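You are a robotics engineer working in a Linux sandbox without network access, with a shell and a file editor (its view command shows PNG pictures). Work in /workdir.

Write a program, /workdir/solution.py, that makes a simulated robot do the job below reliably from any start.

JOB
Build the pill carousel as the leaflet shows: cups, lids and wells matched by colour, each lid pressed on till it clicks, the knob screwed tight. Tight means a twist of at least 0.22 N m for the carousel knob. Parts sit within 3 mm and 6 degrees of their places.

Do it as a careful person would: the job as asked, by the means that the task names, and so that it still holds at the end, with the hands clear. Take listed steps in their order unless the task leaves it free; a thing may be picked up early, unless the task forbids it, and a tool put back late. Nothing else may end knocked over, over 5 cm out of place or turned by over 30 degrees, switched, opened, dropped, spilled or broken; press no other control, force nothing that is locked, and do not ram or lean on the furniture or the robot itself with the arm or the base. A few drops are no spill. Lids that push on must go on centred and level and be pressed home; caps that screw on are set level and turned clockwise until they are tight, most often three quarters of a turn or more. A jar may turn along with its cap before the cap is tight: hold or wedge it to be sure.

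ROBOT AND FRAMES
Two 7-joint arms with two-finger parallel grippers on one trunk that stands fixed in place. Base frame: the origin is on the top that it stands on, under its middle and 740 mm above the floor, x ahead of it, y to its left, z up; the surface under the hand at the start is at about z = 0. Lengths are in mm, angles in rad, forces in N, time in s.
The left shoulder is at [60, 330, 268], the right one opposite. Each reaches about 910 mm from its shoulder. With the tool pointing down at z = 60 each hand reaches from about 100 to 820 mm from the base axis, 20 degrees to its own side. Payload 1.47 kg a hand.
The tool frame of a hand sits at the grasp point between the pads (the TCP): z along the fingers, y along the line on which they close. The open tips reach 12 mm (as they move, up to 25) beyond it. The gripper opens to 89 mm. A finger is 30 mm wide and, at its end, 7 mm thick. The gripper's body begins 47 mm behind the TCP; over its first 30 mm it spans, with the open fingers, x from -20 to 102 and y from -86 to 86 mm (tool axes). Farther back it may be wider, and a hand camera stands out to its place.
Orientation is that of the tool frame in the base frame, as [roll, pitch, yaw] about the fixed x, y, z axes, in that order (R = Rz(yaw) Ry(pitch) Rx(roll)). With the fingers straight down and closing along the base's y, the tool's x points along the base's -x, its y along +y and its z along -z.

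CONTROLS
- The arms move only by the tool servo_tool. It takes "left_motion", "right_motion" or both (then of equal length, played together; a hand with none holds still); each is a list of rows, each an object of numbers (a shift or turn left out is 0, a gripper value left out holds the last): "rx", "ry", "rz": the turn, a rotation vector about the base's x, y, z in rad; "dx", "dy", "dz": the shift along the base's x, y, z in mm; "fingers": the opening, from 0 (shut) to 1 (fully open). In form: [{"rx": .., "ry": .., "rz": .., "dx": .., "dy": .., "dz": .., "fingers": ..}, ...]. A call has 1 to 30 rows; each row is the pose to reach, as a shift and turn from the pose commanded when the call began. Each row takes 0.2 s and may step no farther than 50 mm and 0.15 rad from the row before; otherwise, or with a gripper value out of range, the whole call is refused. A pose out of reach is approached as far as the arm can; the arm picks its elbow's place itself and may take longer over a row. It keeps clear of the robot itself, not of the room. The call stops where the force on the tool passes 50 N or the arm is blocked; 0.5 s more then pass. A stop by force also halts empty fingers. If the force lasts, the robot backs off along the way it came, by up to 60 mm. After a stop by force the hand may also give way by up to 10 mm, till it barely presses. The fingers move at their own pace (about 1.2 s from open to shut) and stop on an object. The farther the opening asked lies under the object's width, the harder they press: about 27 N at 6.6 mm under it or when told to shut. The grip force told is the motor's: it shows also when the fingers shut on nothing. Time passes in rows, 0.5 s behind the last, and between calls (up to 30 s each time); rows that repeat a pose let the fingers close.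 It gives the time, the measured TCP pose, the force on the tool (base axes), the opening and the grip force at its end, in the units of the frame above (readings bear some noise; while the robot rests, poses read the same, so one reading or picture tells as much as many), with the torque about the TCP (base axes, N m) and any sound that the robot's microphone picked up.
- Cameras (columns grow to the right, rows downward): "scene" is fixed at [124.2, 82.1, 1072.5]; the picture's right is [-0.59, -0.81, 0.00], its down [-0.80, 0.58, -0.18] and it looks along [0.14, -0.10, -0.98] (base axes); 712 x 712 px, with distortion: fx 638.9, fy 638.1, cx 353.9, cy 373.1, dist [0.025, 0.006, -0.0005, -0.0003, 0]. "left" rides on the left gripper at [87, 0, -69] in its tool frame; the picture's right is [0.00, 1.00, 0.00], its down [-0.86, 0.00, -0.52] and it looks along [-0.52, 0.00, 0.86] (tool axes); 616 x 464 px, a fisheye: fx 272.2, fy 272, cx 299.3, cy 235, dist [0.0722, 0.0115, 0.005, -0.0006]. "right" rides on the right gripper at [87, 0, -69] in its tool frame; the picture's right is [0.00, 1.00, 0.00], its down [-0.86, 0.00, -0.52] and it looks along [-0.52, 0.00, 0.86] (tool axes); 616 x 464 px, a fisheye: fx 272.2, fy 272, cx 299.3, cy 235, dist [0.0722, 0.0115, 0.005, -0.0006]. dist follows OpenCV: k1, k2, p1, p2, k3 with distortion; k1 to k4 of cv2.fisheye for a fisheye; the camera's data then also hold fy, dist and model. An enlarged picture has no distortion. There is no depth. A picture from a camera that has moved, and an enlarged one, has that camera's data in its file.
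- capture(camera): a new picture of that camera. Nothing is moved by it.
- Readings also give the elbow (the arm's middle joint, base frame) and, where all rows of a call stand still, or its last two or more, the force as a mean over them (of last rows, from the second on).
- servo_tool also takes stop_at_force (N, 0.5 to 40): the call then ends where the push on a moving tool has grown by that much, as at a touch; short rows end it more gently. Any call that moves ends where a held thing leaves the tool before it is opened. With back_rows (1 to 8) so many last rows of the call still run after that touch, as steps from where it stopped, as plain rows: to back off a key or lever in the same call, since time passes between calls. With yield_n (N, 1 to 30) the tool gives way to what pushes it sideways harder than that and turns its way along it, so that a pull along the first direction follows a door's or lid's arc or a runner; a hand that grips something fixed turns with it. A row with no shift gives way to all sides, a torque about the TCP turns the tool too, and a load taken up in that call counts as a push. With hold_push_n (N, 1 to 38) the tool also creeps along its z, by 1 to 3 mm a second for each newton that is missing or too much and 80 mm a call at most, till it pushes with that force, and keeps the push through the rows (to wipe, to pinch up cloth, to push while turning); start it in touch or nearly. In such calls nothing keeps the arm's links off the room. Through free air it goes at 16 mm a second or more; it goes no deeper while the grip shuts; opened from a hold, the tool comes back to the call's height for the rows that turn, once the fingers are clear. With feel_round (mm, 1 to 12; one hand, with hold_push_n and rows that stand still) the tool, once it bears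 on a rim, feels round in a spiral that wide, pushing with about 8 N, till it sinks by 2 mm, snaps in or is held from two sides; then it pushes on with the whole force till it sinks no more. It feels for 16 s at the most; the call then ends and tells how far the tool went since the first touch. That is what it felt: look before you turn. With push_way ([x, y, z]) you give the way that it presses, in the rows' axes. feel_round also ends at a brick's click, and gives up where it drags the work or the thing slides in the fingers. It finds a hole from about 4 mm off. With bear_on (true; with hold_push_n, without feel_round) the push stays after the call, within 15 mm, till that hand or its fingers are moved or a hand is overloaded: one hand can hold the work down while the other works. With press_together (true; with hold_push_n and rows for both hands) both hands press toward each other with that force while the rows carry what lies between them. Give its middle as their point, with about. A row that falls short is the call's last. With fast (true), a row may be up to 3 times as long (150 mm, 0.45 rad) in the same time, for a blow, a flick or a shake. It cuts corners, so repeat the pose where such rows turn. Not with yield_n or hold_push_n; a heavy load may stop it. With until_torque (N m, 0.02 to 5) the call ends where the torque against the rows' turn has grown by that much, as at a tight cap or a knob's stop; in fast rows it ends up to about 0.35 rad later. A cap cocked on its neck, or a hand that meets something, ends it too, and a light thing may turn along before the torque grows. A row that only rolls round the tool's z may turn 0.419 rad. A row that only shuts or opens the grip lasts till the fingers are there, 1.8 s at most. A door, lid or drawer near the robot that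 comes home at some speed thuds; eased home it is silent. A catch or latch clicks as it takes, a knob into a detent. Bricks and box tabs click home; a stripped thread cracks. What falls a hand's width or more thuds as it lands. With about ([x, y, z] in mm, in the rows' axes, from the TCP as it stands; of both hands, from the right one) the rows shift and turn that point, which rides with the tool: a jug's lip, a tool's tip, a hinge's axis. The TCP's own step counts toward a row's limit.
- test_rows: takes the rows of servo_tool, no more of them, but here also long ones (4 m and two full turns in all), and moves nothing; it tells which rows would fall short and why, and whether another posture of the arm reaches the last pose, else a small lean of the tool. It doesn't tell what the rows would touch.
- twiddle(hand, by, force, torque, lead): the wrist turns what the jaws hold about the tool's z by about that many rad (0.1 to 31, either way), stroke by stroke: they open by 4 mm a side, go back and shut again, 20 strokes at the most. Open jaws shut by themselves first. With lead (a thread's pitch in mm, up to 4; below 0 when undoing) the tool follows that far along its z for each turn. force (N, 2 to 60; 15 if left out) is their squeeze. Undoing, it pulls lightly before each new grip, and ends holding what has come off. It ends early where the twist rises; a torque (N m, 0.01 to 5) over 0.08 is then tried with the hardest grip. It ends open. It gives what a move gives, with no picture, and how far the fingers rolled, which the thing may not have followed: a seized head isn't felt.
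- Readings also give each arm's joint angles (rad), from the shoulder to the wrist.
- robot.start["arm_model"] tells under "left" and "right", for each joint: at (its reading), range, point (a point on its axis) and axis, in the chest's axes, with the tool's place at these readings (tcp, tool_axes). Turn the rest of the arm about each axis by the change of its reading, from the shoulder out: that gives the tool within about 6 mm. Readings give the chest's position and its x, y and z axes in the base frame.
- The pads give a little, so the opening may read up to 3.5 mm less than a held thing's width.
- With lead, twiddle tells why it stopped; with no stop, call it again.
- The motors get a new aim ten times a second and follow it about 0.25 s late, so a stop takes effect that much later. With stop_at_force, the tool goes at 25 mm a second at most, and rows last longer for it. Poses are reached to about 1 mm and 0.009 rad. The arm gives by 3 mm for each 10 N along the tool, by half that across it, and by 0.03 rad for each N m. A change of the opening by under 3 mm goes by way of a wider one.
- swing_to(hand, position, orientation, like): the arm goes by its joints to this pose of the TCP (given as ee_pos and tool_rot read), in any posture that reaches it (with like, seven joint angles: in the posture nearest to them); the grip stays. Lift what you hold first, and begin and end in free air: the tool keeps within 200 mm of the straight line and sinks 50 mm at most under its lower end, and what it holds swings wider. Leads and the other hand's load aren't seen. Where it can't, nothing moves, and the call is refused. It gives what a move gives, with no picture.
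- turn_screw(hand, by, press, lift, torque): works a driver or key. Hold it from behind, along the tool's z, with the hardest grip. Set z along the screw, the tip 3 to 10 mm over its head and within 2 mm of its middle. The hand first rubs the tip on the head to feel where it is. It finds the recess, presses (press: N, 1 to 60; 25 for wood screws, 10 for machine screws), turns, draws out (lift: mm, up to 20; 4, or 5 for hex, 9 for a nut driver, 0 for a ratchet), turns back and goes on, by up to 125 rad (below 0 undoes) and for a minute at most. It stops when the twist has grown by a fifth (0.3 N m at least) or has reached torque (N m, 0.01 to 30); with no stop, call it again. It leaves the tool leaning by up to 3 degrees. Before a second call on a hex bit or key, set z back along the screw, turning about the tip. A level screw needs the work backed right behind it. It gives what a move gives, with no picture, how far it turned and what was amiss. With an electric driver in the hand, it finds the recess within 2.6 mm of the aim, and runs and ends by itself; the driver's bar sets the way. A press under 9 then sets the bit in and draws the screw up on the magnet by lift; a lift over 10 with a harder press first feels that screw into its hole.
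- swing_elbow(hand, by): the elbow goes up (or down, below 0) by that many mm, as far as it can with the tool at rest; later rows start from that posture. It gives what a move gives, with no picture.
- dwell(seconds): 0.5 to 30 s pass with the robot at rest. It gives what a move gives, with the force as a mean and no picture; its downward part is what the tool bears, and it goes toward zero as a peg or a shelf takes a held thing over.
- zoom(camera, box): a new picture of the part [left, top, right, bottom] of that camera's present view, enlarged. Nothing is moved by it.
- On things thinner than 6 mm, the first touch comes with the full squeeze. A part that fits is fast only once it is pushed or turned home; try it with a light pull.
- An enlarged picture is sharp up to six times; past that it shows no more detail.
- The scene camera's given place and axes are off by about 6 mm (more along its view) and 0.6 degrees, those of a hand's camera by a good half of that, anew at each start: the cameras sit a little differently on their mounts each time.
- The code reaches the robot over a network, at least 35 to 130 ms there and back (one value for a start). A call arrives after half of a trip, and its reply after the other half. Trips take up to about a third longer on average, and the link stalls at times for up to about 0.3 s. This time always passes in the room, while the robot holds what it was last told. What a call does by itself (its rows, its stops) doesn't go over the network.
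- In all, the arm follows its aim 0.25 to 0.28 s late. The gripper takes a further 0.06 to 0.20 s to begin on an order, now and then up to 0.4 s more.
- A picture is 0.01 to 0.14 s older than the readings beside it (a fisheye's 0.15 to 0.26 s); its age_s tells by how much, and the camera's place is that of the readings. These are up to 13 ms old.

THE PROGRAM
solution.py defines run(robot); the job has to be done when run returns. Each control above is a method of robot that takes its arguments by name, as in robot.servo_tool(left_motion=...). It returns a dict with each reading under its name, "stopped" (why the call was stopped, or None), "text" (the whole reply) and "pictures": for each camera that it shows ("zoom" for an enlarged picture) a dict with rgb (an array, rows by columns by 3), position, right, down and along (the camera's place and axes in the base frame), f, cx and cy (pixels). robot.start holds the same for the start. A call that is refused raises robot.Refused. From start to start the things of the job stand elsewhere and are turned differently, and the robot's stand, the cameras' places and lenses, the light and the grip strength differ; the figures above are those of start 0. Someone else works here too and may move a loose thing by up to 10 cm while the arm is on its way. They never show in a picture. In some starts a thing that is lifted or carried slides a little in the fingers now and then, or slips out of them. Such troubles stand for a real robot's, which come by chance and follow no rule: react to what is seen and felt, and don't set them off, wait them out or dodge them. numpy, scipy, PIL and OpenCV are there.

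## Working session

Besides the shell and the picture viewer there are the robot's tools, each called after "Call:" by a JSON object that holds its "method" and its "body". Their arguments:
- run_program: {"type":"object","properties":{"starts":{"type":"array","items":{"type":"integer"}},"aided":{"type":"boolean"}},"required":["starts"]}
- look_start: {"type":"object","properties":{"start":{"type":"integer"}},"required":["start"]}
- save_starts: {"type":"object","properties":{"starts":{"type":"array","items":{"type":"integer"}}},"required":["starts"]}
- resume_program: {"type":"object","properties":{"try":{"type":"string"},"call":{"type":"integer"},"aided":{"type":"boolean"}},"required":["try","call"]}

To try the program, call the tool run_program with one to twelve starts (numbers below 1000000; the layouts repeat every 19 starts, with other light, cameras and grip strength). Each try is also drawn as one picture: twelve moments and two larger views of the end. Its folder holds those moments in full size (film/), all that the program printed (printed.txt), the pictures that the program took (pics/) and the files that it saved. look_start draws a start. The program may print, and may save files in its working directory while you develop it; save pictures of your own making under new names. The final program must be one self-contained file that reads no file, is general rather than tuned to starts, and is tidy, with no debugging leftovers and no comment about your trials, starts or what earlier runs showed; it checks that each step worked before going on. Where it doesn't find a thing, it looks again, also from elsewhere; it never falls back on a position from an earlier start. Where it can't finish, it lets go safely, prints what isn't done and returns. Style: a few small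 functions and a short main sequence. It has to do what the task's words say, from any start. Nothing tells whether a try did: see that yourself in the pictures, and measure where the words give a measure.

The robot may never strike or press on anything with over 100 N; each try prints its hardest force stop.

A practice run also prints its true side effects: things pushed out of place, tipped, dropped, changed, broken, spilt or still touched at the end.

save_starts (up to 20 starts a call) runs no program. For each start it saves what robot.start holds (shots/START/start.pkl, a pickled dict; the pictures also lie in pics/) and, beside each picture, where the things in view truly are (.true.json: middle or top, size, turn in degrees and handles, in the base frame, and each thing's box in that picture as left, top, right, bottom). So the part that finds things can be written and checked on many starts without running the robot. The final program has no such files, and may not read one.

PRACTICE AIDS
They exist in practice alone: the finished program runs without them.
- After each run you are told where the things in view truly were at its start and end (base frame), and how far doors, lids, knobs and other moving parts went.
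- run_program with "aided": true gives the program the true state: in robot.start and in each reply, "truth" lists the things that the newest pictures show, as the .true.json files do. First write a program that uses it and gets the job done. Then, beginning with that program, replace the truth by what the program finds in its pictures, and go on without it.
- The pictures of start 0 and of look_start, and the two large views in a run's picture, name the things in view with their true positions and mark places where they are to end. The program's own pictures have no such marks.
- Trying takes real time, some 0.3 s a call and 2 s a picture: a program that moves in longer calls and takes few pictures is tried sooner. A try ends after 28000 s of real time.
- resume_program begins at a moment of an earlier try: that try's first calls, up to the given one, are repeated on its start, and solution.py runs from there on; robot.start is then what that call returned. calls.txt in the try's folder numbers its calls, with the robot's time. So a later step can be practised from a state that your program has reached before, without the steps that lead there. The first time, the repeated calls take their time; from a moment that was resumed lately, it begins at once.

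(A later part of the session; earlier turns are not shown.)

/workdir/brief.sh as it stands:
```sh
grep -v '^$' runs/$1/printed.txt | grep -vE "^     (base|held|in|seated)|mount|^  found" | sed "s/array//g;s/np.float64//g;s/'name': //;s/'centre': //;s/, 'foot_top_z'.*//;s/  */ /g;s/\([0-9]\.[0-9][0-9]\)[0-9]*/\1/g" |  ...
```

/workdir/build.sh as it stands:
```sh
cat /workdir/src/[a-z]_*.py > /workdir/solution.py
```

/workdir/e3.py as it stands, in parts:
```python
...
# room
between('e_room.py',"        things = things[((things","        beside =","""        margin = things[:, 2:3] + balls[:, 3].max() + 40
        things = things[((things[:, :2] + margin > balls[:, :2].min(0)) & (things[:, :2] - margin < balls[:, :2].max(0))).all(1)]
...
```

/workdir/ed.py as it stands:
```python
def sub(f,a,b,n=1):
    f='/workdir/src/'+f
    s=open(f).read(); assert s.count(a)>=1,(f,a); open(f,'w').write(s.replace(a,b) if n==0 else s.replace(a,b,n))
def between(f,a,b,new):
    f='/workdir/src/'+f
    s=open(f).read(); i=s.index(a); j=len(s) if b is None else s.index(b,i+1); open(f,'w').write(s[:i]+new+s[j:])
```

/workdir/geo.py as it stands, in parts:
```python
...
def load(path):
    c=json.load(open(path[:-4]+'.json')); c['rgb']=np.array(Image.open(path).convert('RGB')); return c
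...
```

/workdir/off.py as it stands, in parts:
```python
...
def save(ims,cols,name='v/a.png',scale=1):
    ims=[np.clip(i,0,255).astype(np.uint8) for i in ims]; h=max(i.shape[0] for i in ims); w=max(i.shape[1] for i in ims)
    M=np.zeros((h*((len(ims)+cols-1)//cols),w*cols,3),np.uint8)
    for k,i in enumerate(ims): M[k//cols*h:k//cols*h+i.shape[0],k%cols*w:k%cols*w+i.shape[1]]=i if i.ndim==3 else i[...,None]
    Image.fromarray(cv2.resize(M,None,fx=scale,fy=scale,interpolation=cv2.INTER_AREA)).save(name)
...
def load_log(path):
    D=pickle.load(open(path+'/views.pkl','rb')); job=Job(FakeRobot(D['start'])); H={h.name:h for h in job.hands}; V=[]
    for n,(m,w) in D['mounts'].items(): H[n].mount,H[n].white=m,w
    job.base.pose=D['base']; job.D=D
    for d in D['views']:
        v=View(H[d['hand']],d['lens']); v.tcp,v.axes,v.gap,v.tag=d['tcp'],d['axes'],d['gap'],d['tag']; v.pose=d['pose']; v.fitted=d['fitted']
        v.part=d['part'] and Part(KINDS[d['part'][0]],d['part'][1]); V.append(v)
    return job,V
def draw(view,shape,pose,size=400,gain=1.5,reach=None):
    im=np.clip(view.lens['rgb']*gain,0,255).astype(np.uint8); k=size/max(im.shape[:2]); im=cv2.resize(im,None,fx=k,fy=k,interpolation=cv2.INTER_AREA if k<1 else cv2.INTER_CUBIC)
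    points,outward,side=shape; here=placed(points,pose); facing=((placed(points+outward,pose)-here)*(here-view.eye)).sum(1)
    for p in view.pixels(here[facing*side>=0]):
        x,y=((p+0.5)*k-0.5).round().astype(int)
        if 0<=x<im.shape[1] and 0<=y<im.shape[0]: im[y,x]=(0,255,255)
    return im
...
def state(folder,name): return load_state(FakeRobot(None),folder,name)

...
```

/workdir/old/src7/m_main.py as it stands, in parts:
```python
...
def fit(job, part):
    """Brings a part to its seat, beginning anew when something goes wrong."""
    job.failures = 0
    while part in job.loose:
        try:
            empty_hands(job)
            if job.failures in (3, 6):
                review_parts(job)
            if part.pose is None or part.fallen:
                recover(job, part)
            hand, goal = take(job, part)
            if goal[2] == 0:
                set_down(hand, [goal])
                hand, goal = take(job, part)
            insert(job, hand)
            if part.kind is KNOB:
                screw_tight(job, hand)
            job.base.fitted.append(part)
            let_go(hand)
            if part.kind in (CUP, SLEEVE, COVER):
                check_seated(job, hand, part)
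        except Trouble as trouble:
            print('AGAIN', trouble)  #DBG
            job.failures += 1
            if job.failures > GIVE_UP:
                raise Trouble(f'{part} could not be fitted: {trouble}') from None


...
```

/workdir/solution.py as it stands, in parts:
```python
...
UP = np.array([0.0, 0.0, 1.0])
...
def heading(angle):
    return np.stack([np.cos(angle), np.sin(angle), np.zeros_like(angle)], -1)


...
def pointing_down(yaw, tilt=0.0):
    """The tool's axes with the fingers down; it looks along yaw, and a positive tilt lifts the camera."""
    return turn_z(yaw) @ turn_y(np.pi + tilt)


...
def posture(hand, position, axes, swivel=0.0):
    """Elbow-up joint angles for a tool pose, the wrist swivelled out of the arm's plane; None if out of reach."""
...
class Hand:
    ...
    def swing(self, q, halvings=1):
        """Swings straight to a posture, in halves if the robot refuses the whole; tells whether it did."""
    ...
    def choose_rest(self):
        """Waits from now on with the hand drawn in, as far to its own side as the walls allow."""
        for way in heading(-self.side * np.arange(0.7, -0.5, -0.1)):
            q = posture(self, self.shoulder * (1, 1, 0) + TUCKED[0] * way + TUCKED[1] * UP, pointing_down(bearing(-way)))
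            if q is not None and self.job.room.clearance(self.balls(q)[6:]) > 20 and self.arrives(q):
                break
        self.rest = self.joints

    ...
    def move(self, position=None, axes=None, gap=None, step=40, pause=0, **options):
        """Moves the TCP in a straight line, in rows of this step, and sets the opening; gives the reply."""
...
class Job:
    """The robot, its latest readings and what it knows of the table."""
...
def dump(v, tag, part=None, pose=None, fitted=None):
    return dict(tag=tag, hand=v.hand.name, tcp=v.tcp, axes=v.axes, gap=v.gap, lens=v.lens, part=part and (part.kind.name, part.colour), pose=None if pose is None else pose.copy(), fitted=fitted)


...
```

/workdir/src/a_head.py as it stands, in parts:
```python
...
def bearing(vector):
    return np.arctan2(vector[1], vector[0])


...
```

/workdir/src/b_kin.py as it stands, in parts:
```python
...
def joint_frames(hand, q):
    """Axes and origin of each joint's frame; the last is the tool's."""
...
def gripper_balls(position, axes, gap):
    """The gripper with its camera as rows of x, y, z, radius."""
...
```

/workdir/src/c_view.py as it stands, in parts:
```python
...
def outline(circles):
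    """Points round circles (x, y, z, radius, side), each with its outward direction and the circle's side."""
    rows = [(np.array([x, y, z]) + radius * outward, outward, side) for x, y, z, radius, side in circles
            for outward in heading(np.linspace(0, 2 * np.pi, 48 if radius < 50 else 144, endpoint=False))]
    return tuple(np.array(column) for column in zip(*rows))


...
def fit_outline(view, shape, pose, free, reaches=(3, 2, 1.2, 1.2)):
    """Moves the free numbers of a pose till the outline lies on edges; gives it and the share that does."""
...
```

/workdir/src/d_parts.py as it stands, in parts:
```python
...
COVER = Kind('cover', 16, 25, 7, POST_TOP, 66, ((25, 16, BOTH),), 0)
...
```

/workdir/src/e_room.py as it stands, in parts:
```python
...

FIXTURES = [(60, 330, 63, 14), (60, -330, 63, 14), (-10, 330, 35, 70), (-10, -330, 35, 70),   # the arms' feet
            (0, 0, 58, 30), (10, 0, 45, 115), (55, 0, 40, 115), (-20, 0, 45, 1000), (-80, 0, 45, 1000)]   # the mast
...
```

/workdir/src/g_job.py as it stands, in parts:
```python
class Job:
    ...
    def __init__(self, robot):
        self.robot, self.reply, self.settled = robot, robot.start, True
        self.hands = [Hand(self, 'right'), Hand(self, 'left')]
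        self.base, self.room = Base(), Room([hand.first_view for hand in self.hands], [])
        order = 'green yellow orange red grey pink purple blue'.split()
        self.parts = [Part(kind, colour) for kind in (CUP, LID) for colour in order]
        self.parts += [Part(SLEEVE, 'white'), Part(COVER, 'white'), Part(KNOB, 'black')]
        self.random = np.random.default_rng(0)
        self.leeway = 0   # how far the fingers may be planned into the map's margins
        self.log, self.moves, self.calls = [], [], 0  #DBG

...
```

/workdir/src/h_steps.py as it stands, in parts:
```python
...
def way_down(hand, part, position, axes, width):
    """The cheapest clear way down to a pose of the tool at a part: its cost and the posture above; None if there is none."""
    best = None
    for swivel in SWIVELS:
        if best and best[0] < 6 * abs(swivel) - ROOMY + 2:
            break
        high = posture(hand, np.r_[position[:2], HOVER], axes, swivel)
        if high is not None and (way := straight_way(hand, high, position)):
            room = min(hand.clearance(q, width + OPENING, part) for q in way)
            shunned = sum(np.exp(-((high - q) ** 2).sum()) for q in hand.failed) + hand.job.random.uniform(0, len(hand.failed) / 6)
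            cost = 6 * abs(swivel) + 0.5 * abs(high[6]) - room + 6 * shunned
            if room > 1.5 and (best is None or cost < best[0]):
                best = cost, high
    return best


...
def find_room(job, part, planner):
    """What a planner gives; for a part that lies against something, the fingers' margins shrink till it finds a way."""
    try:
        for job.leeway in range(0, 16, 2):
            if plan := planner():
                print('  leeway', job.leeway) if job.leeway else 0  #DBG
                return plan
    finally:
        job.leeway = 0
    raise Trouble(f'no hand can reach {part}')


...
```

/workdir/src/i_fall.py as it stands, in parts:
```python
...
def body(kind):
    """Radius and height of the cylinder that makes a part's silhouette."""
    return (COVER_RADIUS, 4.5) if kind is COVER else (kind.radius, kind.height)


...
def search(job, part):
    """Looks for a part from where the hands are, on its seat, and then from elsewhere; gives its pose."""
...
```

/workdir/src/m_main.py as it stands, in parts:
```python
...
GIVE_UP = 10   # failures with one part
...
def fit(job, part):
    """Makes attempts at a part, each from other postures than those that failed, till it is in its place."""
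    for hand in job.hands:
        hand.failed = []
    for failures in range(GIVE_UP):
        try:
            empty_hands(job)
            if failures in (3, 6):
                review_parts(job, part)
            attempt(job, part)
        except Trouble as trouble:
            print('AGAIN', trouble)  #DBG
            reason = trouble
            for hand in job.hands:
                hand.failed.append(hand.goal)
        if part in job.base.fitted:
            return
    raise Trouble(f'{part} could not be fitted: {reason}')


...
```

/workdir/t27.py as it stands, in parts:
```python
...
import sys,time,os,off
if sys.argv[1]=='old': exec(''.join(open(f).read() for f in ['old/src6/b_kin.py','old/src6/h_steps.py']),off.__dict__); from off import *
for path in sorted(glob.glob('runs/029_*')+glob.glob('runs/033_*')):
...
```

```bash
cd /workdir; export OMP_NUM_THREADS=1; grep -H -oE "\(row [0-9]+: [^;]*;" runs/*/printed.txt | sed -E 's/\(row [0-9]+: //' | sort | uniq -c; grep -H -E "refused" runs/0[34]*/printed.txt | cut -c1-200 | tail -20; cat exp_self.py | head -50
```

```text
      1 runs/003_start17/printed.txt:joint 1, 7 at its end (1 is at the shoulder);
      2 runs/003_start17/printed.txt:joint 2, 7 at its end (1 is at the shoulder);
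      2 runs/003_start17/printed.txt:the arm would meet the robot's body;
      1 runs/007_start10/printed.txt:the arm would meet the robot's body;
      1 runs/029_start26/printed.txt:the arm would meet the robot's body;
      1 runs/034_start38/printed.txt:the arm would meet the robot's body;
      3 runs/038_start45/printed.txt:the arm would meet the robot's body;
      1 runs/038_start54/printed.txt:the arm would meet the robot's body;
      1 runs/039_start0/printed.txt:joint 2, 4 at its end (1 is at the shoulder);
      1 runs/039_start0/printed.txt:joint 4 at its end (1 is at the shoulder);
      5 runs/039_start0/printed.txt:the arm would meet the robot's body;
      1 runs/040_start73/printed.txt:the arm would meet the robot's body;
      2 runs/041_start64/printed.txt:the arm would meet the robot's body;
     10 runs/041_start83/printed.txt:the arm would meet the robot's body;
runs/038_start45/printed.txt:  refused left 0 [ 1.24 -0.98  0.06  2.6   0.04  1.52  1.97] [ 1.48 -1.49 -0.    3.01  0.    1.62  2.19] [ 72.15 203.33 191.  ] None
runs/038_start45/printed.txt:  refused left 1 [ 1.24 -0.98  0.06  2.6   0.04  1.52  1.97] [ 1.48 -1.49 -0.    3.01 -0.    1.62  2.18] [ 71.85 203.67 191.  ] None
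runs/038_start45/printed.txt:  refused left 0 [ 1.28 -1.24  0.07  2.81  0.06  1.57  2.02] [ 1.48 -1.49 -0.    3.01 -0.    1.62  2.18] [ 71.85 203.67 191.  ] None
runs/038_start45/printed.txt:  refused left 1 [ 1.36 -0.45  0.03  2.17  0.01  1.43  2.01] [ 1.48 -1.49 -0.    3.01 -0.    1.62  2.18] [ 71.85 203.67 191.  ] None
runs/038_start45/printed.txt:  refused left 0 [ 1.44 -0.97  0.01  2.59 -0.01  1.52  2.1 ] [ 1.48 -1.49 -0.    3.01 -0.    1.62  2.18] [ 71.85 203.67 191.  ] None
runs/038_start51/printed.txt:  refused left 1 [ 0.9   0.14  0.06  2.02 -0.01  0.98  1.08] [ 0.92  0.6   0.53  1.49 -0.06  1.04  1.91] [ 169.33 -291.23  175.  ] None
runs/038_start51/printed.txt:  refused left 0 [ 0.92  0.37  0.29  1.75 -0.04  1.02  1.5 ] [ 0.92  0.6   0.53  1.49 -0.06  1.04  1.91] [ 169.33 -291.23  175.  ] None
runs/038_start51/printed.txt:  refused left 1 [ 1.2  -0.46 -0.    2.17 -0.    1.42  1.5 ] [ 0.92  0.6   0.53  1.49 -0.06  1.04  1.91] [ 169.33 -291.23  175.  ] None
runs/038_start51/printed.txt:  refused left 0 [ 1.19  0.07  0.13  1.82 -0.02  1.24  1.7 ] [ 0.92  0.6   0.53  1.49 -0.06  1.04  1.91] [ 169.33 -291.23  175.  ] None
runs/038_start53/printed.txt:  refused right 1 [ 0.03  0.1   0.64  2.79  0.84 -0.83 -0.29] [ 1.65 -0.16 -1.17  2.27  0.5   0.67 -0.93] [477.72 -48.07 221.26] the blue lid
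runs/038_start53/printed.txt:  refused left 1 [ 0.63 -0.46  0.02  2.17  0.01  1.42  0.31] [ 1.99 -1.57 -0.    3.02 -0.    1.68  0.61] [ 13.24 225.06 191.  ] None
runs/038_start53/printed.txt:  refused left 0 [ 1.27 -1.02  0.04  2.6   0.02  1.55  0.43] [ 1.99 -1.57 -0.    3.02 -0.    1.68  0.61] [ 13.24 225.06 191.  ] None
runs/038_start53/printed.txt:  refused left 1 [ 1.27 -0.45  0.04  2.17  0.02  1.43  0.41] [ 1.99 -1.57 -0.    3.02 -0.    1.68  0.61] [ 13.24 225.06 191.  ] None
runs/038_start53/printed.txt:  refused left 0 [ 1.57 -1.01  0.05  2.6   0.04  1.55  0.47] [ 1.99 -1.57 -0.    3.02 -0.    1.68  0.61] [ 13.24 225.06 191.  ] None
runs/038_start54/printed.txt:  refused left 1 [ 0.72 -0.72 -1.07  2.76  0.04  1.67  2.01] [ 1.47  0.74 -1.42  2.11  0.15  1.72  2.35] [340.42 334.98 175.  ] the purple cup
runs/040_start68/printed.txt:  refused left 1 [-0.69 -0.46 -0.01  2.18  0.    1.42 -0.  ] [ 1.24  0.28 -0.    1.84  0.    1.02  0.02] [ 236. -180.  175.] None
runs/041_start88/printed.txt:  refused left 1 [ 0.82 -0.46 -0.02  2.17 -0.01  1.43  2.39] [ 1.25  0.4  -0.44  2.3   0.04 -0.49  0.18] [ 494.58 -119.26  175.  ] the yellow cup
runs/041_start93/printed.txt:  refused left 1 [ 1.35 -0.45  0.04  2.17  0.02  1.43  1.04] [ 1.41  0.24 -0.    1.9   0.    1.    1.06] [ 146. -190.  175.] None
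runs/041_start93/printed.txt:  refused right 1 [-1.88  0.65  1.28  2.12  0.23  1.38 -2.16] [-1.77  0.43  1.27  2.02 -0.08  1.48  0.65] [ 390.4  -500.01  175.  ] the red lid
runs/041_start93/printed.txt:  refused right 1 [-1.71  0.4   1.19  2.   -0.04  1.5   0.62] [-1.85  0.84  1.36  2.   -0.16  1.76 -2.27] [ 335.25 -466.09  175.  ] the red lid


def run(robot):
    job = Job(robot)
    hand = job.hands[0]
    job.room.clutter = job.room.clutter[:1]
    rng = np.random.default_rng(1)
    out = []
    way = heading(0.1)
    centre = hand.shoulder * (1, 1, 0)
    for gap in (48, 89):
        hand.move(gap=gap, pause=3)
        for look in np.radians(np.arange(-150, 151, 30)):
            q = posture(hand, centre + 290 * way + 250 * UP, pointing_down(0.1 + np.pi + look))
            hand.swing(q)
            here, axes0, q0 = hand.position, hand.axes, hand.joints
            for z, tilt in product((30, 60, 100, 140, 175, 210), (-0.6, -0.3, 0, 0.3, 0.6) if gap < 60 else (0,)):
                axes = pointing_down(0.1 + np.pi + look, tilt)
                turn = Rotation.from_matrix(axes @ axes0.T).as_rotvec()
                radii = np.linspace(260, 50, 29)
                rows = [dict(zip(('dx', 'dy', 'dz', 'rx', 'ry', 'rz'), np.r_[centre + r * way + z * UP - here, turn].tolist())) for r in radii]
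                try:
                    text = robot.test_rows(right_motion=rows)['text']
                except robot.Refused as e:
                    text = 'REFUSED ' + str(e)
                out.append(dict(gap=gap, look=look, z=z, tilt=tilt, q0=q0, radii=radii, text=text))
    for o in out[:400:57]: print(o['gap'], o['look'], o['z'], o['tilt'], o['text'][:700])
    try:
        hand.job.robot.swing_to(hand='right', position=(centre + 110 * way + 190 * UP).tolist(), orientation=Rotation.from_matrix(pointing_down(1.6)).as_euler('xyz').tolist())
    except robot.Refused as e:
        print('REFUSAL', e)
    pickle.dump(out, open('self.pkl', 'wb'))
```

```bash
cd /workdir; export OMP_NUM_THREADS=1; cat > exp_body.py <<'EOF'


def run(robot):
    import re
    job = Job(robot)
    hand = job.hands[0]
    job.room.clutter = job.room.clutter[:1]
    job.hands[1].choose_rest()
    hand.move(gap=0, pause=3)
    hand.swing(posture(hand, np.array([330., -200, 300]), pointing_down(np.pi)))
    here, axes0 = hand.position, hand.axes
    def probe(points, axes):
        turn = Rotation.from_matrix(axes @ axes0.T).as_rotvec()
        rows = [dict(zip(('dx', 'dy', 'dz', 'rx', 'ry', 'rz'), np.r_[p - here, turn].tolist())) for p in points]
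        try:
            return robot.test_rows(right_motion=rows)['text']
        except robot.Refused as e:
            return 'REFUSED ' + str(e)
    out = []
    radii = np.linspace(200, 0, 26)
    for tilt in 0, 0.8, 1.4:
        for b in -0.2, -0.8, -1.3:
            for z in 30, 80, 130, 180, 230, 280, 330, 400, 480:
                axes = pointing_down(b + np.pi, -tilt)
                text = probe([r * heading(b) + z * UP for r in radii], axes)
                out.append(dict(tilt=tilt, b=b, z=z, radii=radii, text=text, axes=axes))
    for o in out[::17]: print(o['tilt'], o['b'], o['z'], o['axes'][:, 2], o['text'][:500])
    pickle.dump(out, open('body.pkl', 'wb'))
EOF
sh build.sh; cat exp_body.py >> solution.py; python -c "
from off import *
print(pointing_down(np.pi,-1.4)[:,2], pointing_down(np.pi,1.4)[:,2])"
```

```text
[-0.99  0.   -0.17] [ 0.99 -0.   -0.17]
```

Call:
{"method": "run_program", "body": {"starts": [0], "aided": true}}

```text
start 0: the program ran to its end; ended at 18 s after 84 calls; force stops 0; side effects: none; picture: runs/042_start0/film.png
truly, at the start (base frame, mm): carousel base middle [345.0, -71.0, 50.0], turned -92.0 degrees; red pill cup middle [139.0, 234.0, 21.0], turned 34.0 degrees; orange pill cup middle [453.0, 241.0, 21.0], turned 56.0 degrees; yellow pill cup middle [427.0, 150.0, 21.0], turned -79.0 degrees; green pill cup middle [333.0, 305.0, 21.0], turned 80.0 degrees; blue pill cup middle [303.0, 86.0, 21.0], turned -69.0 degrees; purple pill cup middle [187.0, 19.0, 21.0], turned -49.0 degrees; pink pill cup middle [339.0, 230.0, 21.0], turned -120.0 degrees; grey pill cup middle [205.0, 177.0, 21.0], turned -68.0 degrees; spacer sleeve middle [426.0, 72.0, 26.0], turned -103.0 degrees; carousel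 cover middle [651.0, 213.0, 13.0], turned 114.0 degrees; red cup lid middle [321.0, -248.0, 7.0], turned -90.0 degrees; orange cup lid middle [259.0, -318.0, 7.0], turned 105.0 degrees; yellow cup lid middle [387.0, -228.0, 7.0], turned -67.0 degrees; green cup lid middle [226.0, -246.0, 7.0], turned -155.0 degrees; blue cup lid middle [271.0, -391.0, 7.0], turned 24.0 degrees
truly, at the end (base frame, mm): carousel base middle [345.0, -71.0, 50.0], turned -92.0 degrees; red pill cup middle [139.0, 234.0, 21.0], turned 34.0 degrees; orange pill cup middle [453.0, 241.0, 21.0], turned 56.0 degrees; yellow pill cup middle [427.0, 150.0, 21.0], turned -79.0 degrees; green pill cup middle [333.0, 305.0, 21.0], turned 80.0 degrees; blue pill cup middle [303.0, 86.0, 21.0], turned -69.0 degrees; purple pill cup middle [187.0, 19.0, 21.0], turned -49.0 degrees; pink pill cup middle [339.0, 230.0, 21.0], turned -120.0 degrees; grey pill cup middle [205.0, 177.0, 21.0], turned -68.0 degrees; spacer sleeve middle [426.0, 72.0, 26.0], turned -103.0 degrees; carousel cover middle [651.0, 213.0, 13.0], turned 114.0 degrees; red cup lid middle [321.0, -248.0, 7.0], turned -90.0 degrees; orange cup lid middle [259.0, -318.0, 7.0], turned 105.0 degrees; yellow cup lid middle [387.0, -228.0, 7.0], turned -67.0 degrees; green cup lid middle [226.0, -246.0, 7.0], turned -155.0 degrees; blue cup lid middle [271.0, -391.0, 7.0], turned 24.0 degrees
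0 -0.2 30 [-0.  0. -1.] right hand would fall short: row 18, 19, 20, 21, 22, 23, 24, 25, 26 (row 18: the arm would meet the robot's body; short by 7.0 mm and 0.0 rad; no clear posture reaches the last pose from here)
0 -0.8 480 [-0.  0. -1.] every row is in reach
0.8 -0.2 400 [-0.7   0.14 -0.7 ] every row is in reach
0.8 -1.3 330 [-0.19  0.69 -0.7 ] right hand would fall short: row 1, 2, 3, 4, 5, 6, 7, 8, 9, 10, 11, 12, 13, 14, 15, 16, 17, 18, 19, 20, 21, 22, 23, 24, 25, 26 (row 1: the arm would meet the robot's body; short by 19.0 mm and 0.105 rad; another posture of the arm reaches the last pose)
1.4 -0.8 280 [-0.69  0.71 -0.17] every row is in reach
```

```bash
cd /workdir; export OMP_NUM_THREADS=1; cat > t48.py <<'EOF'
from off import *
import re
out=pickle.load(open('runs/042_start0/body.pkl','rb'))
for o in out:
    m=re.search(r"\(row (\d+): ([^;]*); short by ([\d.]+) mm and ([\d.]+)",o['text'])
    if not m: print(o['tilt'],o['b'],o['z'],'ok'); continue
    r=o['radii'][int(m[1])-1]; p=r*heading(o['b'])+o['z']*UP
    g=gripper_balls(p,o['axes'],0); d=np.hypot(g[:,0],g[:,1])-g[:,3]; k=d.argmin()
    print(o['tilt'],o['b'],o['z'],'r',r,m[2][-12:],m[3],m[4],'nearest',k,g[k],'%.0f'%d[k])
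EOF
python t48.py
```

```text
0 -0.2 30 r 64.0 robot's body 7.0 0.0 nearest 25 [ 21.56  -4.37 128.    26.  ] -4
0 -0.2 80 r 56.0 robot's body 3.0 0.0 nearest 25 [ 13.72  -2.78 178.    26.  ] -12
0 -0.2 130 r 40.0 robot's body 6.0 0.0 nearest 25 [ -1.96   0.4  228.    26.  ] -24
0 -0.2 180 r 24.0 robot's body 9.0 0.0 nearest 24 [ 23.52  -4.77 305.    46.  ] -22
0 -0.2 230 r 16.0 robot's body 5.0 0.0 nearest 24 [ 15.68  -3.18 355.    46.  ] -30
0 -0.2 280 r 0.0 robot's body 8.0 0.0 nearest 24 [  0.  -0. 405.  46.] -46
0 -0.2 330 ok
0 -0.2 400 ok
0 -0.2 480 ok
0 -0.8 30 r 64.0 robot's body 9.0 0.0 nearest 25 [ 15.33 -15.78 128.    26.  ] -4
0 -0.8 80 r 56.0 robot's body 8.0 0.0 nearest 25 [  9.75 -10.04 178.    26.  ] -12
0 -0.8 130 r 48.0 robot's body 6.0 0.0 nearest 25 [  4.18  -4.3  228.    26.  ] -20
0 -0.8 180 r 32.0 robot's body 6.0 0.0 nearest 25 [ -6.97   7.17 278.    26.  ] -16
0 -0.8 230 r 0.0 robot's body 9.0 0.0 nearest 24 [  0.  -0. 355.  46.] -46
0 -0.8 280 ok
0 -0.8 330 ok
0 -0.8 400 ok
0 -0.8 480 ok
0 -1.3 30 r 200.0 he shoulder) 86.0 0.297 nearest 25 [  42.26 -152.24  128.     26.  ] 132
0 -1.3 80 r 200.0 he shoulder) 57.0 0.209 nearest 25 [  42.26 -152.24  178.     26.  ] 132
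0 -1.3 130 r 200.0 robot's body 47.0 0.175 nearest 25 [  42.26 -152.24  228.     26.  ] 132
0 -1.3 180 r 200.0 robot's body 43.0 0.175 nearest 25 [  42.26 -152.24  278.     26.  ] 132
0 -1.3 230 r 200.0 robot's body 30.0 0.14 nearest 25 [  42.26 -152.24  328.     26.  ] 132
0 -1.3 280 r 8.0 robot's body 8.0 0.0 nearest 24 [  2.14  -7.71 405.    46.  ] -38
0 -1.3 330 ok
0 -1.3 400 ok
0 -1.3 480 ok
0.8 -0.2 30 r 72.0 robot's body 6.0 0.0 nearest 0 [ 50.19 -13.75  23.75   5.5 ] 47
0.8 -0.2 80 r 56.0 robot's body 6.0 0.0 nearest 0 [ 34.51 -10.57  73.75   5.5 ] 31
0.8 -0.2 130 r 32.0 robot's body 9.0 0.0 nearest 0 [ 10.99  -5.8  123.75   5.5 ] 7
0.8 -0.2 180 r 24.0 robot's body 5.0 0.0 nearest 0 [  3.15  -4.21 173.75   5.5 ] -0
0.8 -0.2 230 r 8.0 robot's body 8.0 0.0 nearest 6 [  0.44  -3.66 210.12   5.5 ] -2
0.8 -0.2 280 ok
0.8 -0.2 330 ok
0.8 -0.2 400 ok
0.8 -0.2 480 ok
0.8 -0.8 30 r 72.0 robot's body 8.0 0.0 nearest 0 [ 33.67 -39.69  23.75   5.5 ] 47
0.8 -0.8 80 r 56.0 robot's body 8.0 0.0 nearest 0 [ 22.52 -28.21  73.75   5.5 ] 31
0.8 -0.8 130 r 40.0 robot's body 4.0 0.0 nearest 0 [ 11.37 -16.73 123.75   5.5 ] 15
0.8 -0.8 180 r 24.0 robot's body 8.0 0.0 nearest 12 [  5.25  -0.38 173.75   5.5 ] -0
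0.8 -0.8 230 r 8.0 robot's body 4.0 0.0 nearest 18 [  3.32   1.6  210.12   5.5 ] -2
0.8 -0.8 280 ok
0.8 -0.8 330 ok
0.8 -0.8 400 ok
0.8 -0.8 480 ok
0.8 -1.3 30 r 200.0 he shoulder) 136.0 0.524 nearest 12 [  51.5  -172.43   23.75    5.5 ] 174
0.8 -1.3 80 r 200.0 robot's body 116.0 0.489 nearest 12 [  51.5  -172.43   73.75    5.5 ] 174
0.8 -1.3 130 r 200.0 robot's body 94.0 0.436 nearest 12 [  51.5  -172.43  123.75    5.5 ] 174
0.8 -1.3 180 r 200.0 robot's body 71.0 0.349 nearest 12 [  51.5  -172.43  173.75    5.5 ] 174
0.8 -1.3 230 r 200.0 robot's body 56.0 0.297 nearest 12 [  51.5  -172.43  223.75    5.5 ] 174
0.8 -1.3 280 r 200.0 robot's body 46.0 0.262 nearest 12 [  51.5  -172.43  273.75    5.5 ] 174
0.8 -1.3 330 r 200.0 robot's body 19.0 0.105 nearest 12 [  51.5  -172.43  323.75    5.5 ] 174
0.8 -1.3 400 ok
0.8 -1.3 480 ok
1.4 -0.2 30 r 72.0 robot's body 9.0 0.0 nearest 12 [51.56 -6.88 36.17  5.5 ] 47
1.4 -0.2 80 r 56.0 robot's body 4.0 0.0 nearest 0 [ 34.49 -10.56  86.17   5.5 ] 31
1.4 -0.2 130 r 32.0 robot's body 5.0 0.0 nearest 0 [ 10.97  -5.79 136.17   5.5 ] 7
1.4 -0.2 180 r 16.0 robot's body 9.0 0.0 nearest 6 [ -1.55  -3.26 167.45   5.5 ] -2
1.4 -0.2 230 r 8.0 robot's body 5.0 0.0 nearest 1 [ -1.94  -5.73 238.13   7.5 ] -1
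1.4 -0.2 280 ok
1.4 -0.2 330 ok
1.4 -0.2 400 ok
1.4 -0.2 480 ok
1.4 -0.8 30 r 72.0 robot's body 9.0 0.0 nearest 12 [ 38.67 -34.79  36.17   5.5 ] 47
1.4 -0.8 80 r 56.0 robot's body 5.0 0.0 nearest 0 [ 22.5  -28.19  86.17   5.5 ] 31
1.4 -0.8 130 r 32.0 robot's body 7.0 0.0 nearest 0 [  5.78 -10.97 136.17   5.5 ] 7
1.4 -0.8 180 r 24.0 robot's body 5.0 0.0 nearest 12 [  5.23  -0.36 186.17   5.5 ] -0
1.4 -0.8 230 r 48.0 robot's body 7.0 0.0 nearest 0 [ 16.93 -22.45 236.17   5.5 ] 23
1.4 -0.8 280 ok
1.4 -0.8 330 ok
1.4 -0.8 400 ok
1.4 -0.8 480 ok
1.4 -1.3 30 r 200.0 robot's body 98.0 0.454 nearest 12 [  51.5  -172.41   36.17    5.5 ] 174
1.4 -1.3 80 r 200.0 robot's body 99.0 0.506 nearest 12 [  51.5  -172.41   86.17    5.5 ] 174
1.4 -1.3 130 r 200.0 robot's body 79.0 0.436 nearest 12 [  51.5  -172.41  136.17    5.5 ] 174
1.4 -1.3 180 r 200.0 robot's body 77.0 0.471 nearest 12 [  51.5  -172.41  186.17    5.5 ] 174
1.4 -1.3 230 r 200.0 robot's body 73.0 0.471 nearest 12 [  51.5  -172.41  236.17    5.5 ] 174
1.4 -1.3 280 r 200.0 robot's body 64.0 0.419 nearest 12 [  51.5  -172.41  286.17    5.5 ] 174
1.4 -1.3 330 r 200.0 robot's body 35.0 0.227 nearest 12 [  51.5  -172.41  336.17    5.5 ] 174
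1.4 -1.3 400 r 200.0 robot's body 15.0 0.087 nearest 12 [  51.5  -172.41  406.17    5.5 ] 174
1.4 -1.3 480 ok
```

```bash
cd /workdir; export OMP_NUM_THREADS=1; ls runs/*/self.pkl; cat > t49.py <<'EOF'
from off import *
import re,os
job=state('041_start83',18); R,L=job.hands
def cyl(h,p,A,gap):
    g=gripper_balls(p,A,gap); d=np.hypot(*(g[:,:2]-h.shoulder[:2]).T)-g[:,3]; d=np.where(g[:,2]<290,d,999); k=d.argmin()
    return d[k]-55,int(k),g[k,2],np.degrees(bearing(g[k,:3]-h.shoulder))*h.side
rows=[]
for run in sorted(glob.glob('runs/0[234]*')):
    if not os.path.exists(run+'/views.pkl') or not os.path.exists(run+'/printed.txt'): continue
    D=pickle.load(open(run+'/views.pkl','rb'))
    if 'moves' not in D: continue
    text=open(run+'/printed.txt').read(); bad={float(t) for t in re.findall(r"> ([\d.]+) servo_tool .*robot's body",text)}
    best=None
    for m in D['moves']:
        if len(m)!=12: break
        name,t,shift,turn,n,opt,c0,q0,p1,q1,st,f=m; h=R if name=='right' else L
        A=joint_frames(h,q1)[-1][0]
        if t in bad: print(run[5:],t,'BAD ',name,p1,'yaw %.2f tilt %.2f'%(bearing(-A[:,0]),np.arcsin(A[2,0])),'d %.1f k %d z %.0f bearing %.0f'%cyl(h,p1,A,47),q1)
        elif np.linalg.norm(shift)>10:
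            c=min(cyl(h,p,A,40) for p in np.linspace(c0,p1,8))
            if c[0]<28 and (best is None or c[0]<best[0][0]): best=c,t,name,p1,A,q1
    if best: c,t,name,p1,A,q1=best; print(run[5:],t,'good',name,p1,'yaw %.2f tilt %.2f'%(bearing(-A[:,0]),np.arcsin(A[2,0])),'d %.1f k %d z %.0f bearing %.0f'%c,q1)
EOF
python t49.py
```

```text
runs/039_start0/self.pkl
029_start26 721.1 BAD  right [ 155.8 -279.1   48.7] yaw -2.79 tilt -0.45 d 31.5 k 0 z 37 bearing 13 [ 0.01 -0.6   0.54  3.09  0.37  1.09 -0.2 ]
029_start26 1130.6 good right [  29.6 -234.4  174.9] yaw -1.57 tilt -0.45 d 18.8 k 0 z 162 bearing 95 [ 2.38 -1.14 -0.58  2.88 -0.26  1.72  0.65]
034_start38 109.4 BAD  right [ 284.1 -464.3   82.4] yaw 0.35 tilt -0.57 d 121.1 k 11 z 150 bearing -35 [-1.13 -0.59  0.35  3.08  1.19  0.78  1.02]
038_start45 1607.4 BAD  right [  28.  -234.   112.2] yaw -1.04 tilt -0.45 d 22.7 k 12 z 101 bearing 125 [ 2.69 -1.09 -0.78  3.   -0.53  1.59  0.45]
038_start45 1609.7 BAD  right [  28.1 -234.2  111.1] yaw -1.04 tilt -0.45 d 22.4 k 12 z 100 bearing 125 [ 2.69 -1.09 -0.78  3.   -0.53  1.59  0.45]
038_start45 1610.5 BAD  right [  28.1 -234.1  111.1] yaw -1.04 tilt -0.45 d 22.5 k 12 z 100 bearing 125 [ 2.69 -1.09 -0.78  3.   -0.53  1.59  0.45]
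038_start45 1615.5 good right [  28.8 -233.8  250.5] yaw -1.04 tilt -0.45 d 21.9 k 12 z 238 bearing 122 [ 2.65 -1.09 -0.44  2.66 -0.22  1.95  0.39]
038_start54 207.2 BAD  left [168.4 315.1  97.1] yaw 3.14 tilt -0.45 d 32.6 k 12 z 85 bearing -8 [ 0.21 -0.76 -0.16  3.04 -0.07  1.31  0.14]
040_start73 211.8 BAD  left [168.6 315.4  56.9] yaw -3.14 tilt -0.45 d 32.7 k 12 z 45 bearing -8 [ 0.2  -0.59 -0.17  3.09 -0.07  1.09  0.13]
041_start64 979.3 BAD  right [  27.6 -230.5  107. ] yaw -1.05 tilt -0.60 d 24.4 k 12 z 98 bearing 124 [ 1.66 -0.61  0.37  2.94  0.11  1.39 -0.24]
041_start64 1004.6 BAD  right [  28.9 -229.7  104.2] yaw -1.05 tilt -0.60 d 24.3 k 12 z 95 bearing 123 [ 2.3  -0.59 -0.34  2.94 -0.2   1.39  0.08]
041_start64 1040.1 good right [  28.4 -234.1  175.1] yaw -1.57 tilt -0.45 d 19.2 k 0 z 163 bearing 96 [ 2.74 -1.42 -0.84  2.85 -0.45  1.87  1.03]
041_start83 1170.7 BAD  right [  28.7 -232.9  108.6] yaw -1.05 tilt -0.60 d 21.6 k 12 z 100 bearing 124 [ 1.7  -0.62  0.34  2.94  0.09  1.4  -0.23]
041_start83 1193.5 BAD  right [  28.8 -233.3  107.1] yaw -1.04 tilt -0.60 d 21.2 k 12 z 98 bearing 124 [ 2.31 -0.62 -0.34  2.94 -0.2   1.41  0.09]
041_start83 1216.5 BAD  right [  28.9 -233.3  107. ] yaw -1.05 tilt -0.60 d 21.3 k 12 z 98 bearing 124 [ 1.68 -0.63  0.35  2.95  0.1   1.39 -0.24]
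041_start83 1336.6 BAD  right [  28.7 -232.9  105.8] yaw -1.05 tilt -0.60 d 21.7 k 12 z 97 bearing 124 [ 2.3  -0.62 -0.33  2.94 -0.2   1.4   0.09]
041_start83 1361.0 BAD  right [  28.1 -233.1  106. ] yaw -1.05 tilt -0.60 d 21.8 k 12 z 97 bearing 124 [ 1.69 -0.62  0.35  2.95  0.1   1.39 -0.23]
041_start83 1386.4 BAD  right [  28.2 -233.3  106.4] yaw -1.05 tilt -0.60 d 21.6 k 12 z 97 bearing 124 [ 2.3  -0.62 -0.33  2.94 -0.19  1.4   0.09]
041_start83 1495.7 BAD  right [  28.6 -233.3  107. ] yaw -1.04 tilt -0.60 d 21.3 k 12 z 98 bearing 124 [ 1.68 -0.62  0.36  2.95  0.1   1.39 -0.24]
041_start83 1523.1 BAD  right [  28.2 -232.9  106.4] yaw -1.04 tilt -0.60 d 22.0 k 12 z 97 bearing 124 [ 2.3  -0.62 -0.33  2.94 -0.2   1.4   0.09]
041_start83 1551.2 BAD  right [  28.6 -232.4  106.5] yaw -1.04 tilt -0.60 d 22.1 k 12 z 97 bearing 124 [ 2.29 -0.61 -0.33  2.94 -0.19  1.4   0.08]
041_start83 1581.3 BAD  right [  28.1 -233.1  106.3] yaw -1.04 tilt -0.60 d 21.7 k 12 z 97 bearing 124 [ 1.68 -0.62  0.36  2.94  0.1   1.39 -0.24]
041_start83 1498.6 good right [  29.6 -233.4  174.1] yaw -1.04 tilt -0.60 d 20.1 k 12 z 164 bearing 121 [ 1.68 -0.79  0.31  2.82  0.07  1.67 -0.28]
```

```bash
cd /workdir; export OMP_NUM_THREADS=1; python t40.py 0 > v/t40a.txt & python t40.py 1 > v/t40b.txt; wait; cat > e1.py <<'EOF'
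from ed import *
sub('e_room.py', "[(60, 330, 63, 14), (60, -330, 63, 14), (-10, 330, 35, 70), (-10, -330, 35, 70),   # the arms' feet", "[(60, 330, 66, 90), (60, -330, 66, 90), (10, 330, 66, 90), (10, -330, 66, 90),   # the arms' feet")
sub('h_steps.py', "for job.leeway in range(0, 16, 2):", "for job.leeway in range(job.failures // 4 * 2, 16, 2):")
sub('h_steps.py', "hand.job.random.uniform(0, len(hand.failed) / 6)", "hand.job.random.uniform(0, hand.job.failures / 6)")
sub('g_job.py', "        self.leeway = 0   # how far the fingers may be planned into the map's margins\n", "        self.failures = 0   # with the part that is being fitted\n        self.leeway = 0     # how far the fingers may be planned into the map's margins\n")
sub('m_main.py', "for failures in range(GIVE_UP)", "for job.failures in range(GIVE_UP)")
sub('m_main.py', "if failures in (3, 6)", "if job.failures in (3, 6)")
EOF
python e1.py;  python t40.py 0 > v/t40c.txt & python t40.py 1 > v/t40d.txt; wait; cat v/t40a.txt v/t40b.txt; echo; cat v/t40c.txt v/t40d.txt
```

```text
0 029_start19 31s  rec@125:l-21/-0.45 grl@189:l-9 blk@163:r-13/-0.25
2 029_start21 26s  rec@130:l-12/-0.25 blk@155:r-19/-0.45
4 038_start42 30s  rec@118:l-21/-0.45 grc@130:l-21/-0.45 bll@131:l-15/-0.25
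6 029_start25 3s  rec@182:r-8
8 038_start46 22s  grl@138:r-13/-0.25 blk@158:r-16/-0.25
10 029_start29 41s  rec@137:l-16/-0.25 bll@119:r-19/-0.45 blk@172:r-11/0.25
12 038_start50 20s  bll@153:r-19/-0.45 blk@136:r-19/-0.45
14 038_start52 16s  puc@187:l-21/-0.25 bll@173:l-11
16 038_start54 63s  rec@109:l-18/-0.45 grc@136:l-16/-0.25 grl@148:r-19/-0.45 bll@154:r-19/-0.45 blk@140:l-16/-0.25
18 038_start56 11s  bll@129:r-19/-0.45 blk@164:l-16
1 029_start20 35s  grc@149:l-16/-0.25 bll@154:l-11 blk@180:r-11/-0.25
3 038_start41 14s  pul@178:l-10 bll@122:r-19/-0.45
5 038_start43 32s  rec@190:l-21/-0.25 grl@172:l-11 bll@119:r-19/-0.45 blk@154:l-14
7 038_start45 89s  rec@133:l-21/-0.45 grc@182:l-21/-0.25 pic@151:l-16/-0.25 grl@108:r-19/-0.60 orl@165:r-16/-0.25 bll@124:r-19/-0.45 blk@99:r-9/-0.60
9 029_start28 29s  orl@186:r-19/-0.25 bll@125:r-19/-0.45 blk@120:r-19/-0.45
11 029_start30 23s  rec@181:l-21/-0.25 puc@163:l-21/-0.25
13 038_start51 14s  grl@175:l-11 blk@114:r-19/-0.45
15 038_start53 25s  rec@130:l-21/-0.45 grc@158:l-18/-0.25
17 038_start55 16s  puc@164:l-9/-0.00 blk@133:r-19/-0.45

0 029_start19 31s  rec@125:l-21/-0.45 grl@189:l-9 blk@163:r-13/-0.25
2 029_start21 25s  rec@130:l-12/-0.25 blk@155:r-19/-0.45
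4 038_start42 30s  rec@118:l-21/-0.45 grc@130:l-21/-0.45 bll@131:l-15/-0.25
6 029_start25 3s  rec@182:r-8
8 038_start46 21s  grl@138:r-13/-0.25 blk@158:r-16/-0.25
10 029_start29 40s  rec@137:l-16/-0.25 bll@119:r-19/-0.45 blk@172:r-11/0.25
12 038_start50 21s  bll@153:r-19/-0.45 blk@136:r-19/-0.45
14 038_start52 17s  puc@187:l-21/-0.25 bll@173:l-11
16 038_start54 64s  rec@109:l-18/-0.45 grc@136:l-16/-0.25 grl@148:r-19/-0.45 bll@154:r-19/-0.45 blk@140:l-16/-0.25
18 038_start56 11s  bll@129:r-19/-0.45 blk@164:l-16
1 029_start20 34s  grc@149:l-16/-0.25 bll@154:l-11 blk@180:r-11/-0.25
3 038_start41 13s  pul@178:l-10 bll@122:r-19/-0.45
5 038_start43 32s  rec@190:l-21/-0.25 grl@172:l-11 bll@119:r-19/-0.45 blk@154:l-14
7 038_start45 99s  rec@133:l-21/-0.45 grc@182:l-21/-0.25 pic@151:l-16/-0.25 grl@108:r-19/-0.60 orl@165:r-16/-0.25 bll@124:r-19/-0.45 blk@99:r-4/-0.45 L2
9 029_start28 29s  orl@186:r-19/-0.25 bll@125:r-19/-0.45 blk@120:r-19/-0.45
11 029_start30 23s  rec@181:l-21/-0.25 puc@163:l-21/-0.25
13 038_start51 14s  grl@175:l-11 blk@114:r-19/-0.45
15 038_start53 25s  rec@130:l-21/-0.45 grc@158:l-18/-0.25
17 038_start55 15s  puc@164:l-9/-0.00 blk@133:r-19/-0.45
```

```bash
cd /workdir; for s in 76 77 83; do echo == $s; grep -v '^$' runs/041_start$s/printed.txt | sed -n '/state 17/,/state 18/p' | sed "s/array//g;s/np.float64//g;s/  */ /g;s/\([0-9]\.[0-9][0-9]\)[0-9]*/\1/g" | cut -c1-170; done; for s in 79 85 88; do echo == $s; grep -B3 "has slid" runs/041_start$s/printed.txt | sed "s/array//g;s/np.float64//g;s/  */ /g;s/\([0-9]\.[0-9][0-9]\)[0-9]*/\1/g" | cut -c1-170; done
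```

```text
== 76
-- call 401 state 17
823 take the white cover left [651.41 212.64 0. 2.39 0. 0. ] (0.96, 0.22) tilt -0.00 gap 31.4 grip Grip(foot=([-0.35, 0. , 31.7 ]), yaw=(-4.44e-16), tilt=(-5.03e-17), wid
 base [345.65 -70.67 3.11] (0.43, 0.87)
 held 0.61 [ 0.85 -0.01 -0.06]
 in [-0.1 -0.06 0.5 ] [-0.3 0.1 0.3] False
 seated 0.85 notch 4.3
AGAIN the white cover does not sit right
860 take the white cover left [344.98 -70.97 66. 3.18 0. 0. ] (0.83, 0.54) tilt -0.00 gap 31.7 grip Grip(foot=([ 0.08, -0. , 30.8 ]), yaw=(2.09), tilt=(-4.10e-16), width=
 base [344.93 -71.44 3.11] (0.45, 0.69)
 held 0.69 [1. 0.15 0.12]
 in [-0.1 -0.32 22.9 ] [ 0. 0.1 -0.8] False
 > 876.7 servo_tool the left tool went since the first touch: [-0.3, 1.8, -0.1]
 > 876.7 servo_tool stopped in row 9 (left hand): it sank and bears again, or is held from two sides; the commanded pose is now the measured one
 felt [-0.5 1.28 0.1 ] [ 0.6 -1.3 0.4]
 in [ 0.2 -0.2 0. ] [-0.9 0.3 0.6] False
 seated 0.88 notch -0.1
-- call 447 state 18
== 77
-- call 442 state 17
928 take the white cover left [621.96 267.71 0. 1.01 0. 0. ] (1.0, 0.1) tilt 0.00 gap 31.5 grip Grip(foot=([-0.18, 0. , 32. ]), yaw=(-2.22e-16), tilt=(-1.37e-16), width=3
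 base [333.2 13.02 3.12] (0.48, 0.86)
 held 0.61 [ 0.35 -0.11 0.38]
 in [-0.11 0.04 0.3 ] [-1.1 -0.1 -0.1] False
 seated 0.69 notch 4.5
AGAIN the white cover does not sit right
967 take the white cover left [333.18 13.24 66. 3.19 0. 0. ] (0.88, 0.57) tilt -0.00 gap 32.0 grip Grip(foot=([ 0.32, -0. , 30.4 ]), yaw=(1.91), tilt=(-3.51e-16), width=3
 base [333.34 12.72 3.12] (0.49, 0.72)
 held 0.48 [ 1.24 -0.09 1.44]
AGAIN the white cover has slid in the fingers
1012 take the white cover left [380.25 238.7 0. 2.18 0. 0. ] (0.96, 0.44) tilt -0.00 gap 31.0 grip Grip(foot=([ 0.34, -0. , 31.5 ]), yaw=(2.26), tilt=(7.04e-17), width=32
 base [333.13 12.59 3.11] (0.46, 0.63)
 held 0.55 [ 1.37 -0.26 0.19]
 in [0.02 0.17 0.1 ] [0.1 0.5 0.1] False
 seated 0.79 notch -0.5
-- call 507 state 18
== 83
-- call 478 state 17
1034 take the white cover left [455.15 204.78 0. 5.2 0. 0. ] (0.92, 0.35) tilt 0.00 gap 31.3 grip Grip(foot=([-0.45, -0. , 31. ]), yaw=(2.26), tilt=(-2.02e-17), width=32)
 base [251.39 -22.08 3.14] (0.47, 0.64)
 held 0.61 [0.63 0.33 0.16]
 in [ 0.07 -0.15 2.9 ] [ 0.8 -0.7 -0.3] False
 > 1057.4 servo_tool the left tool went since the first touch: [-1.0, 0.6, -0.4]
 > 1057.4 servo_tool stopped in row 9 (left hand): it sank and bears again, or is held from two sides; the commanded pose is now the measured one
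 felt [-0.73 0.35 2.6 ] [0.1 0.3 0.8]
 in [ 0.1 -0.2 2.6] [0.6 0.1 0.5] False
 > 1064.0 servo_tool the left tool went since the first touch: [-2.2, 0.6, 0.0]
 > 1064.0 servo_tool stopped in row 9 (left hand): it sank and bears again, or is held from two sides; the commanded pose is now the measured one
 felt [-2.1 0.2 2.5] [-0.3 -0.8 0.3]
 in [0. 0. 2.5] [ 0.6 -1.8 -0.3] False
 > 1072.1 servo_tool the left tool went since the first touch: [0.1, 2.5, 0.0]
 > 1072.1 servo_tool stopped in row 9 (left hand): it sank and bears again, or is held from two sides; the commanded pose is now the measured one
 felt [0.4 1.9 2.5] [-0.2 0.2 0.4]
AGAIN the white cover does not go home
1105 take the white cover left [355.25 191.06 0. 5.2 0. 0. ] (0.98, 0.18) tilt 0.00 gap 31.9 grip Grip(foot=([-0.33, -0. , 31. ]), yaw=(6.63), tilt=(-1.73e-16), width=32)
 base [250.51 -19.96 3.14] (0.45, 0.91)
 held 0.80 [0.84 0.17 0.03]
 in [ 0.55 0.27 31.6 ] [-1.1 0.4 0.2] False
 > 1134.5 servo_tool the left tool went since the first touch: [-2.8, 1.0, -0.6]
 felt [-2.95 1.17 -0.6 ] [3.5 0.2 2.7]
 in [ 0. 0.5 -0.5] [ 1.8 -0.9 0.7] False
 seated 0.92 notch -1.1
-- call 530 state 18
== 79
875 take the black knob right [ 355.34 -382.27 0. -0. 0. 0. ] (0.69, 0.46) tilt -0.00 gap 33.1 grip Grip(foot=([-0.58, -0. , 31. ]), yaw=(-2.96), tilt=(-2.63e-16), width=
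 base [358.53 -60.93 -3.11] (0.51, 0.72)
 held 0.78 [0.2 0.15 2.56]
AGAIN the black knob has slid in the fingers
== 85
605 take the grey lid right [ 271.43 -578.68 0. 0. 0. 0. ] (0.64, 0.15) tilt 0.00 gap 40.4 grip Grip(foot=([-0.65, 0. , 27.4 ]), yaw=(-2.26), tilt=(6.92e-17), width=40.6)
 base [ 340.95 -178.31 3.12] (0.63, 0.98)
 held 0.84 [ 0.4 0.13 -3.68]
AGAIN the grey lid has slid in the fingers
--
679 take the pink lid right [ 504.54 -331.25 0. 0. 0. 0. ] (0.96, 0.12) tilt 0.00 gap 40.4 grip Grip(foot=([-0.15, -0. , 26.8 ]), yaw=(-2.26), tilt=(-8.17e-16), width=40.
 base [ 340.66 -178.35 3.11] (0.6, 0.97)
 held 0.81 [-0.56 0.15 -2.97]
AGAIN the pink lid has slid in the fingers
== 88
796 take the pink lid right [ 508.85 -285.12 0. 0. 0. 0. ] (0.87, 0.32) tilt -0.00 gap 40.3 grip Grip(foot=([ 0.36, 0. , 26.9 ]), yaw=(2.26), tilt=(-3.61e-14), width=40.6
 base [ 316.66 -176.88 3.1 ] (0.65, 0.95)
 held 0.83 [ 2.61 0.11 -3.92]
AGAIN the pink lid has slid in the fingers
```

```bash
cd /workdir; export OMP_NUM_THREADS=1; cat > t50.py <<'EOF'
from off import *
ims=[]
for run in '041_start85','041_start88','041_start79':
    job,V=load_log('runs/'+run); H=[v for v in V if v.tag=='held']
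    for v in H:
        part=v.part; shape=part.outline()
        if part.kind is COVER: continue
        fits=[fit_outline(v,shape,v.pose,[0,1,2],r) for r in ((1,1,1),(2,1.5,1.2,1.2))]
        pose,share=max(fits,key=lambda f:f[1]-0.03*np.linalg.norm(f[0]-v.pose))
        if np.linalg.norm(pose-v.pose)>2.2:
            print(run,part,[(round(s,2),(p[:3]-v.pose[:3])@v.axes) for p,s in fits])
            ims+=[draw(v,shape,v.pose,size=420),draw(v,shape,pose,size=420)]
save(ims,4)
EOF
python t50.py; for d in runs/0{29,33,38,40,41}_*; do grep -v '^$' $d/printed.txt | awk '/take the white cover/{match($0,/yaw=[^,]*/); y=substr($0,RSTART+15,5); h=$6} /notch/{printf "%s %s %s; ", h, y, $4}'; done; echo
```

```text
041_start85 the grey lid [(np.float64(0.44), array([ 0.42, -1.87, -1.85])), (np.float64(0.84), array([ 0.4 ,  0.13, -3.68]))]
041_start85 the pink lid [(np.float64(0.4), array([-0.9 , -0.33,  0.87])), (np.float64(0.81), array([-0.56,  0.15, -2.97]))]
041_start88 the pink lid [(np.float64(0.83), array([ 2.61,  0.11, -3.92])), (np.float64(0.75), array([ 2.59,  0.18, -3.94]))]
041_start79 the black knob [(np.float64(0.43), array([-1.13, -0.8 ,  1.47])), (np.float64(0.78), array([0.2 , 0.15, 2.56]))]
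left hite  0.2; left hite  1.6; left hite  0.2; left hite  0.3; left hite  0.4; left hite  0.3; left hite  0.5; left white -0.0; left hite  0.2; left hite  -0.1; left 3.316 -0.3; left -0.17 0.6; left -2.22 0.0; left -3.31 1.4; left -5.23 44.9; right -5.75 -0.7; right 0.698 -0.2; left -0.17 1.4; left -4.01 -0.4; left -0.69 -11.6; left -4.88 -0.4; right 0.349 -4.2; right 0.872 0.2; left -0.17 0.6; left -0.17 0.1; left -2.22 3.4; left 1.919 -0.6; left 2.443 -0.8; left 5.061 0.7; right -0.52 1.1; left 2.967 -0.5; left 7.853 0.7; left 0.698 0.3; left -2.79 0.0; right 5.934 -1.2; left 8.203 -3.2; right 6.283 -0.1; left -2.22 0.5; left -4.44 4.3; left 2.094 -0.1; left -2.22 4.5; left 2.268 -0.5; left 1.919 -0.7; left -2.22 0.8; left -2.22 -0.3; left 6.632 -1.1; right -1.04 -0.1; right 6.283 1.2; right 5.934 -1.3; 
```

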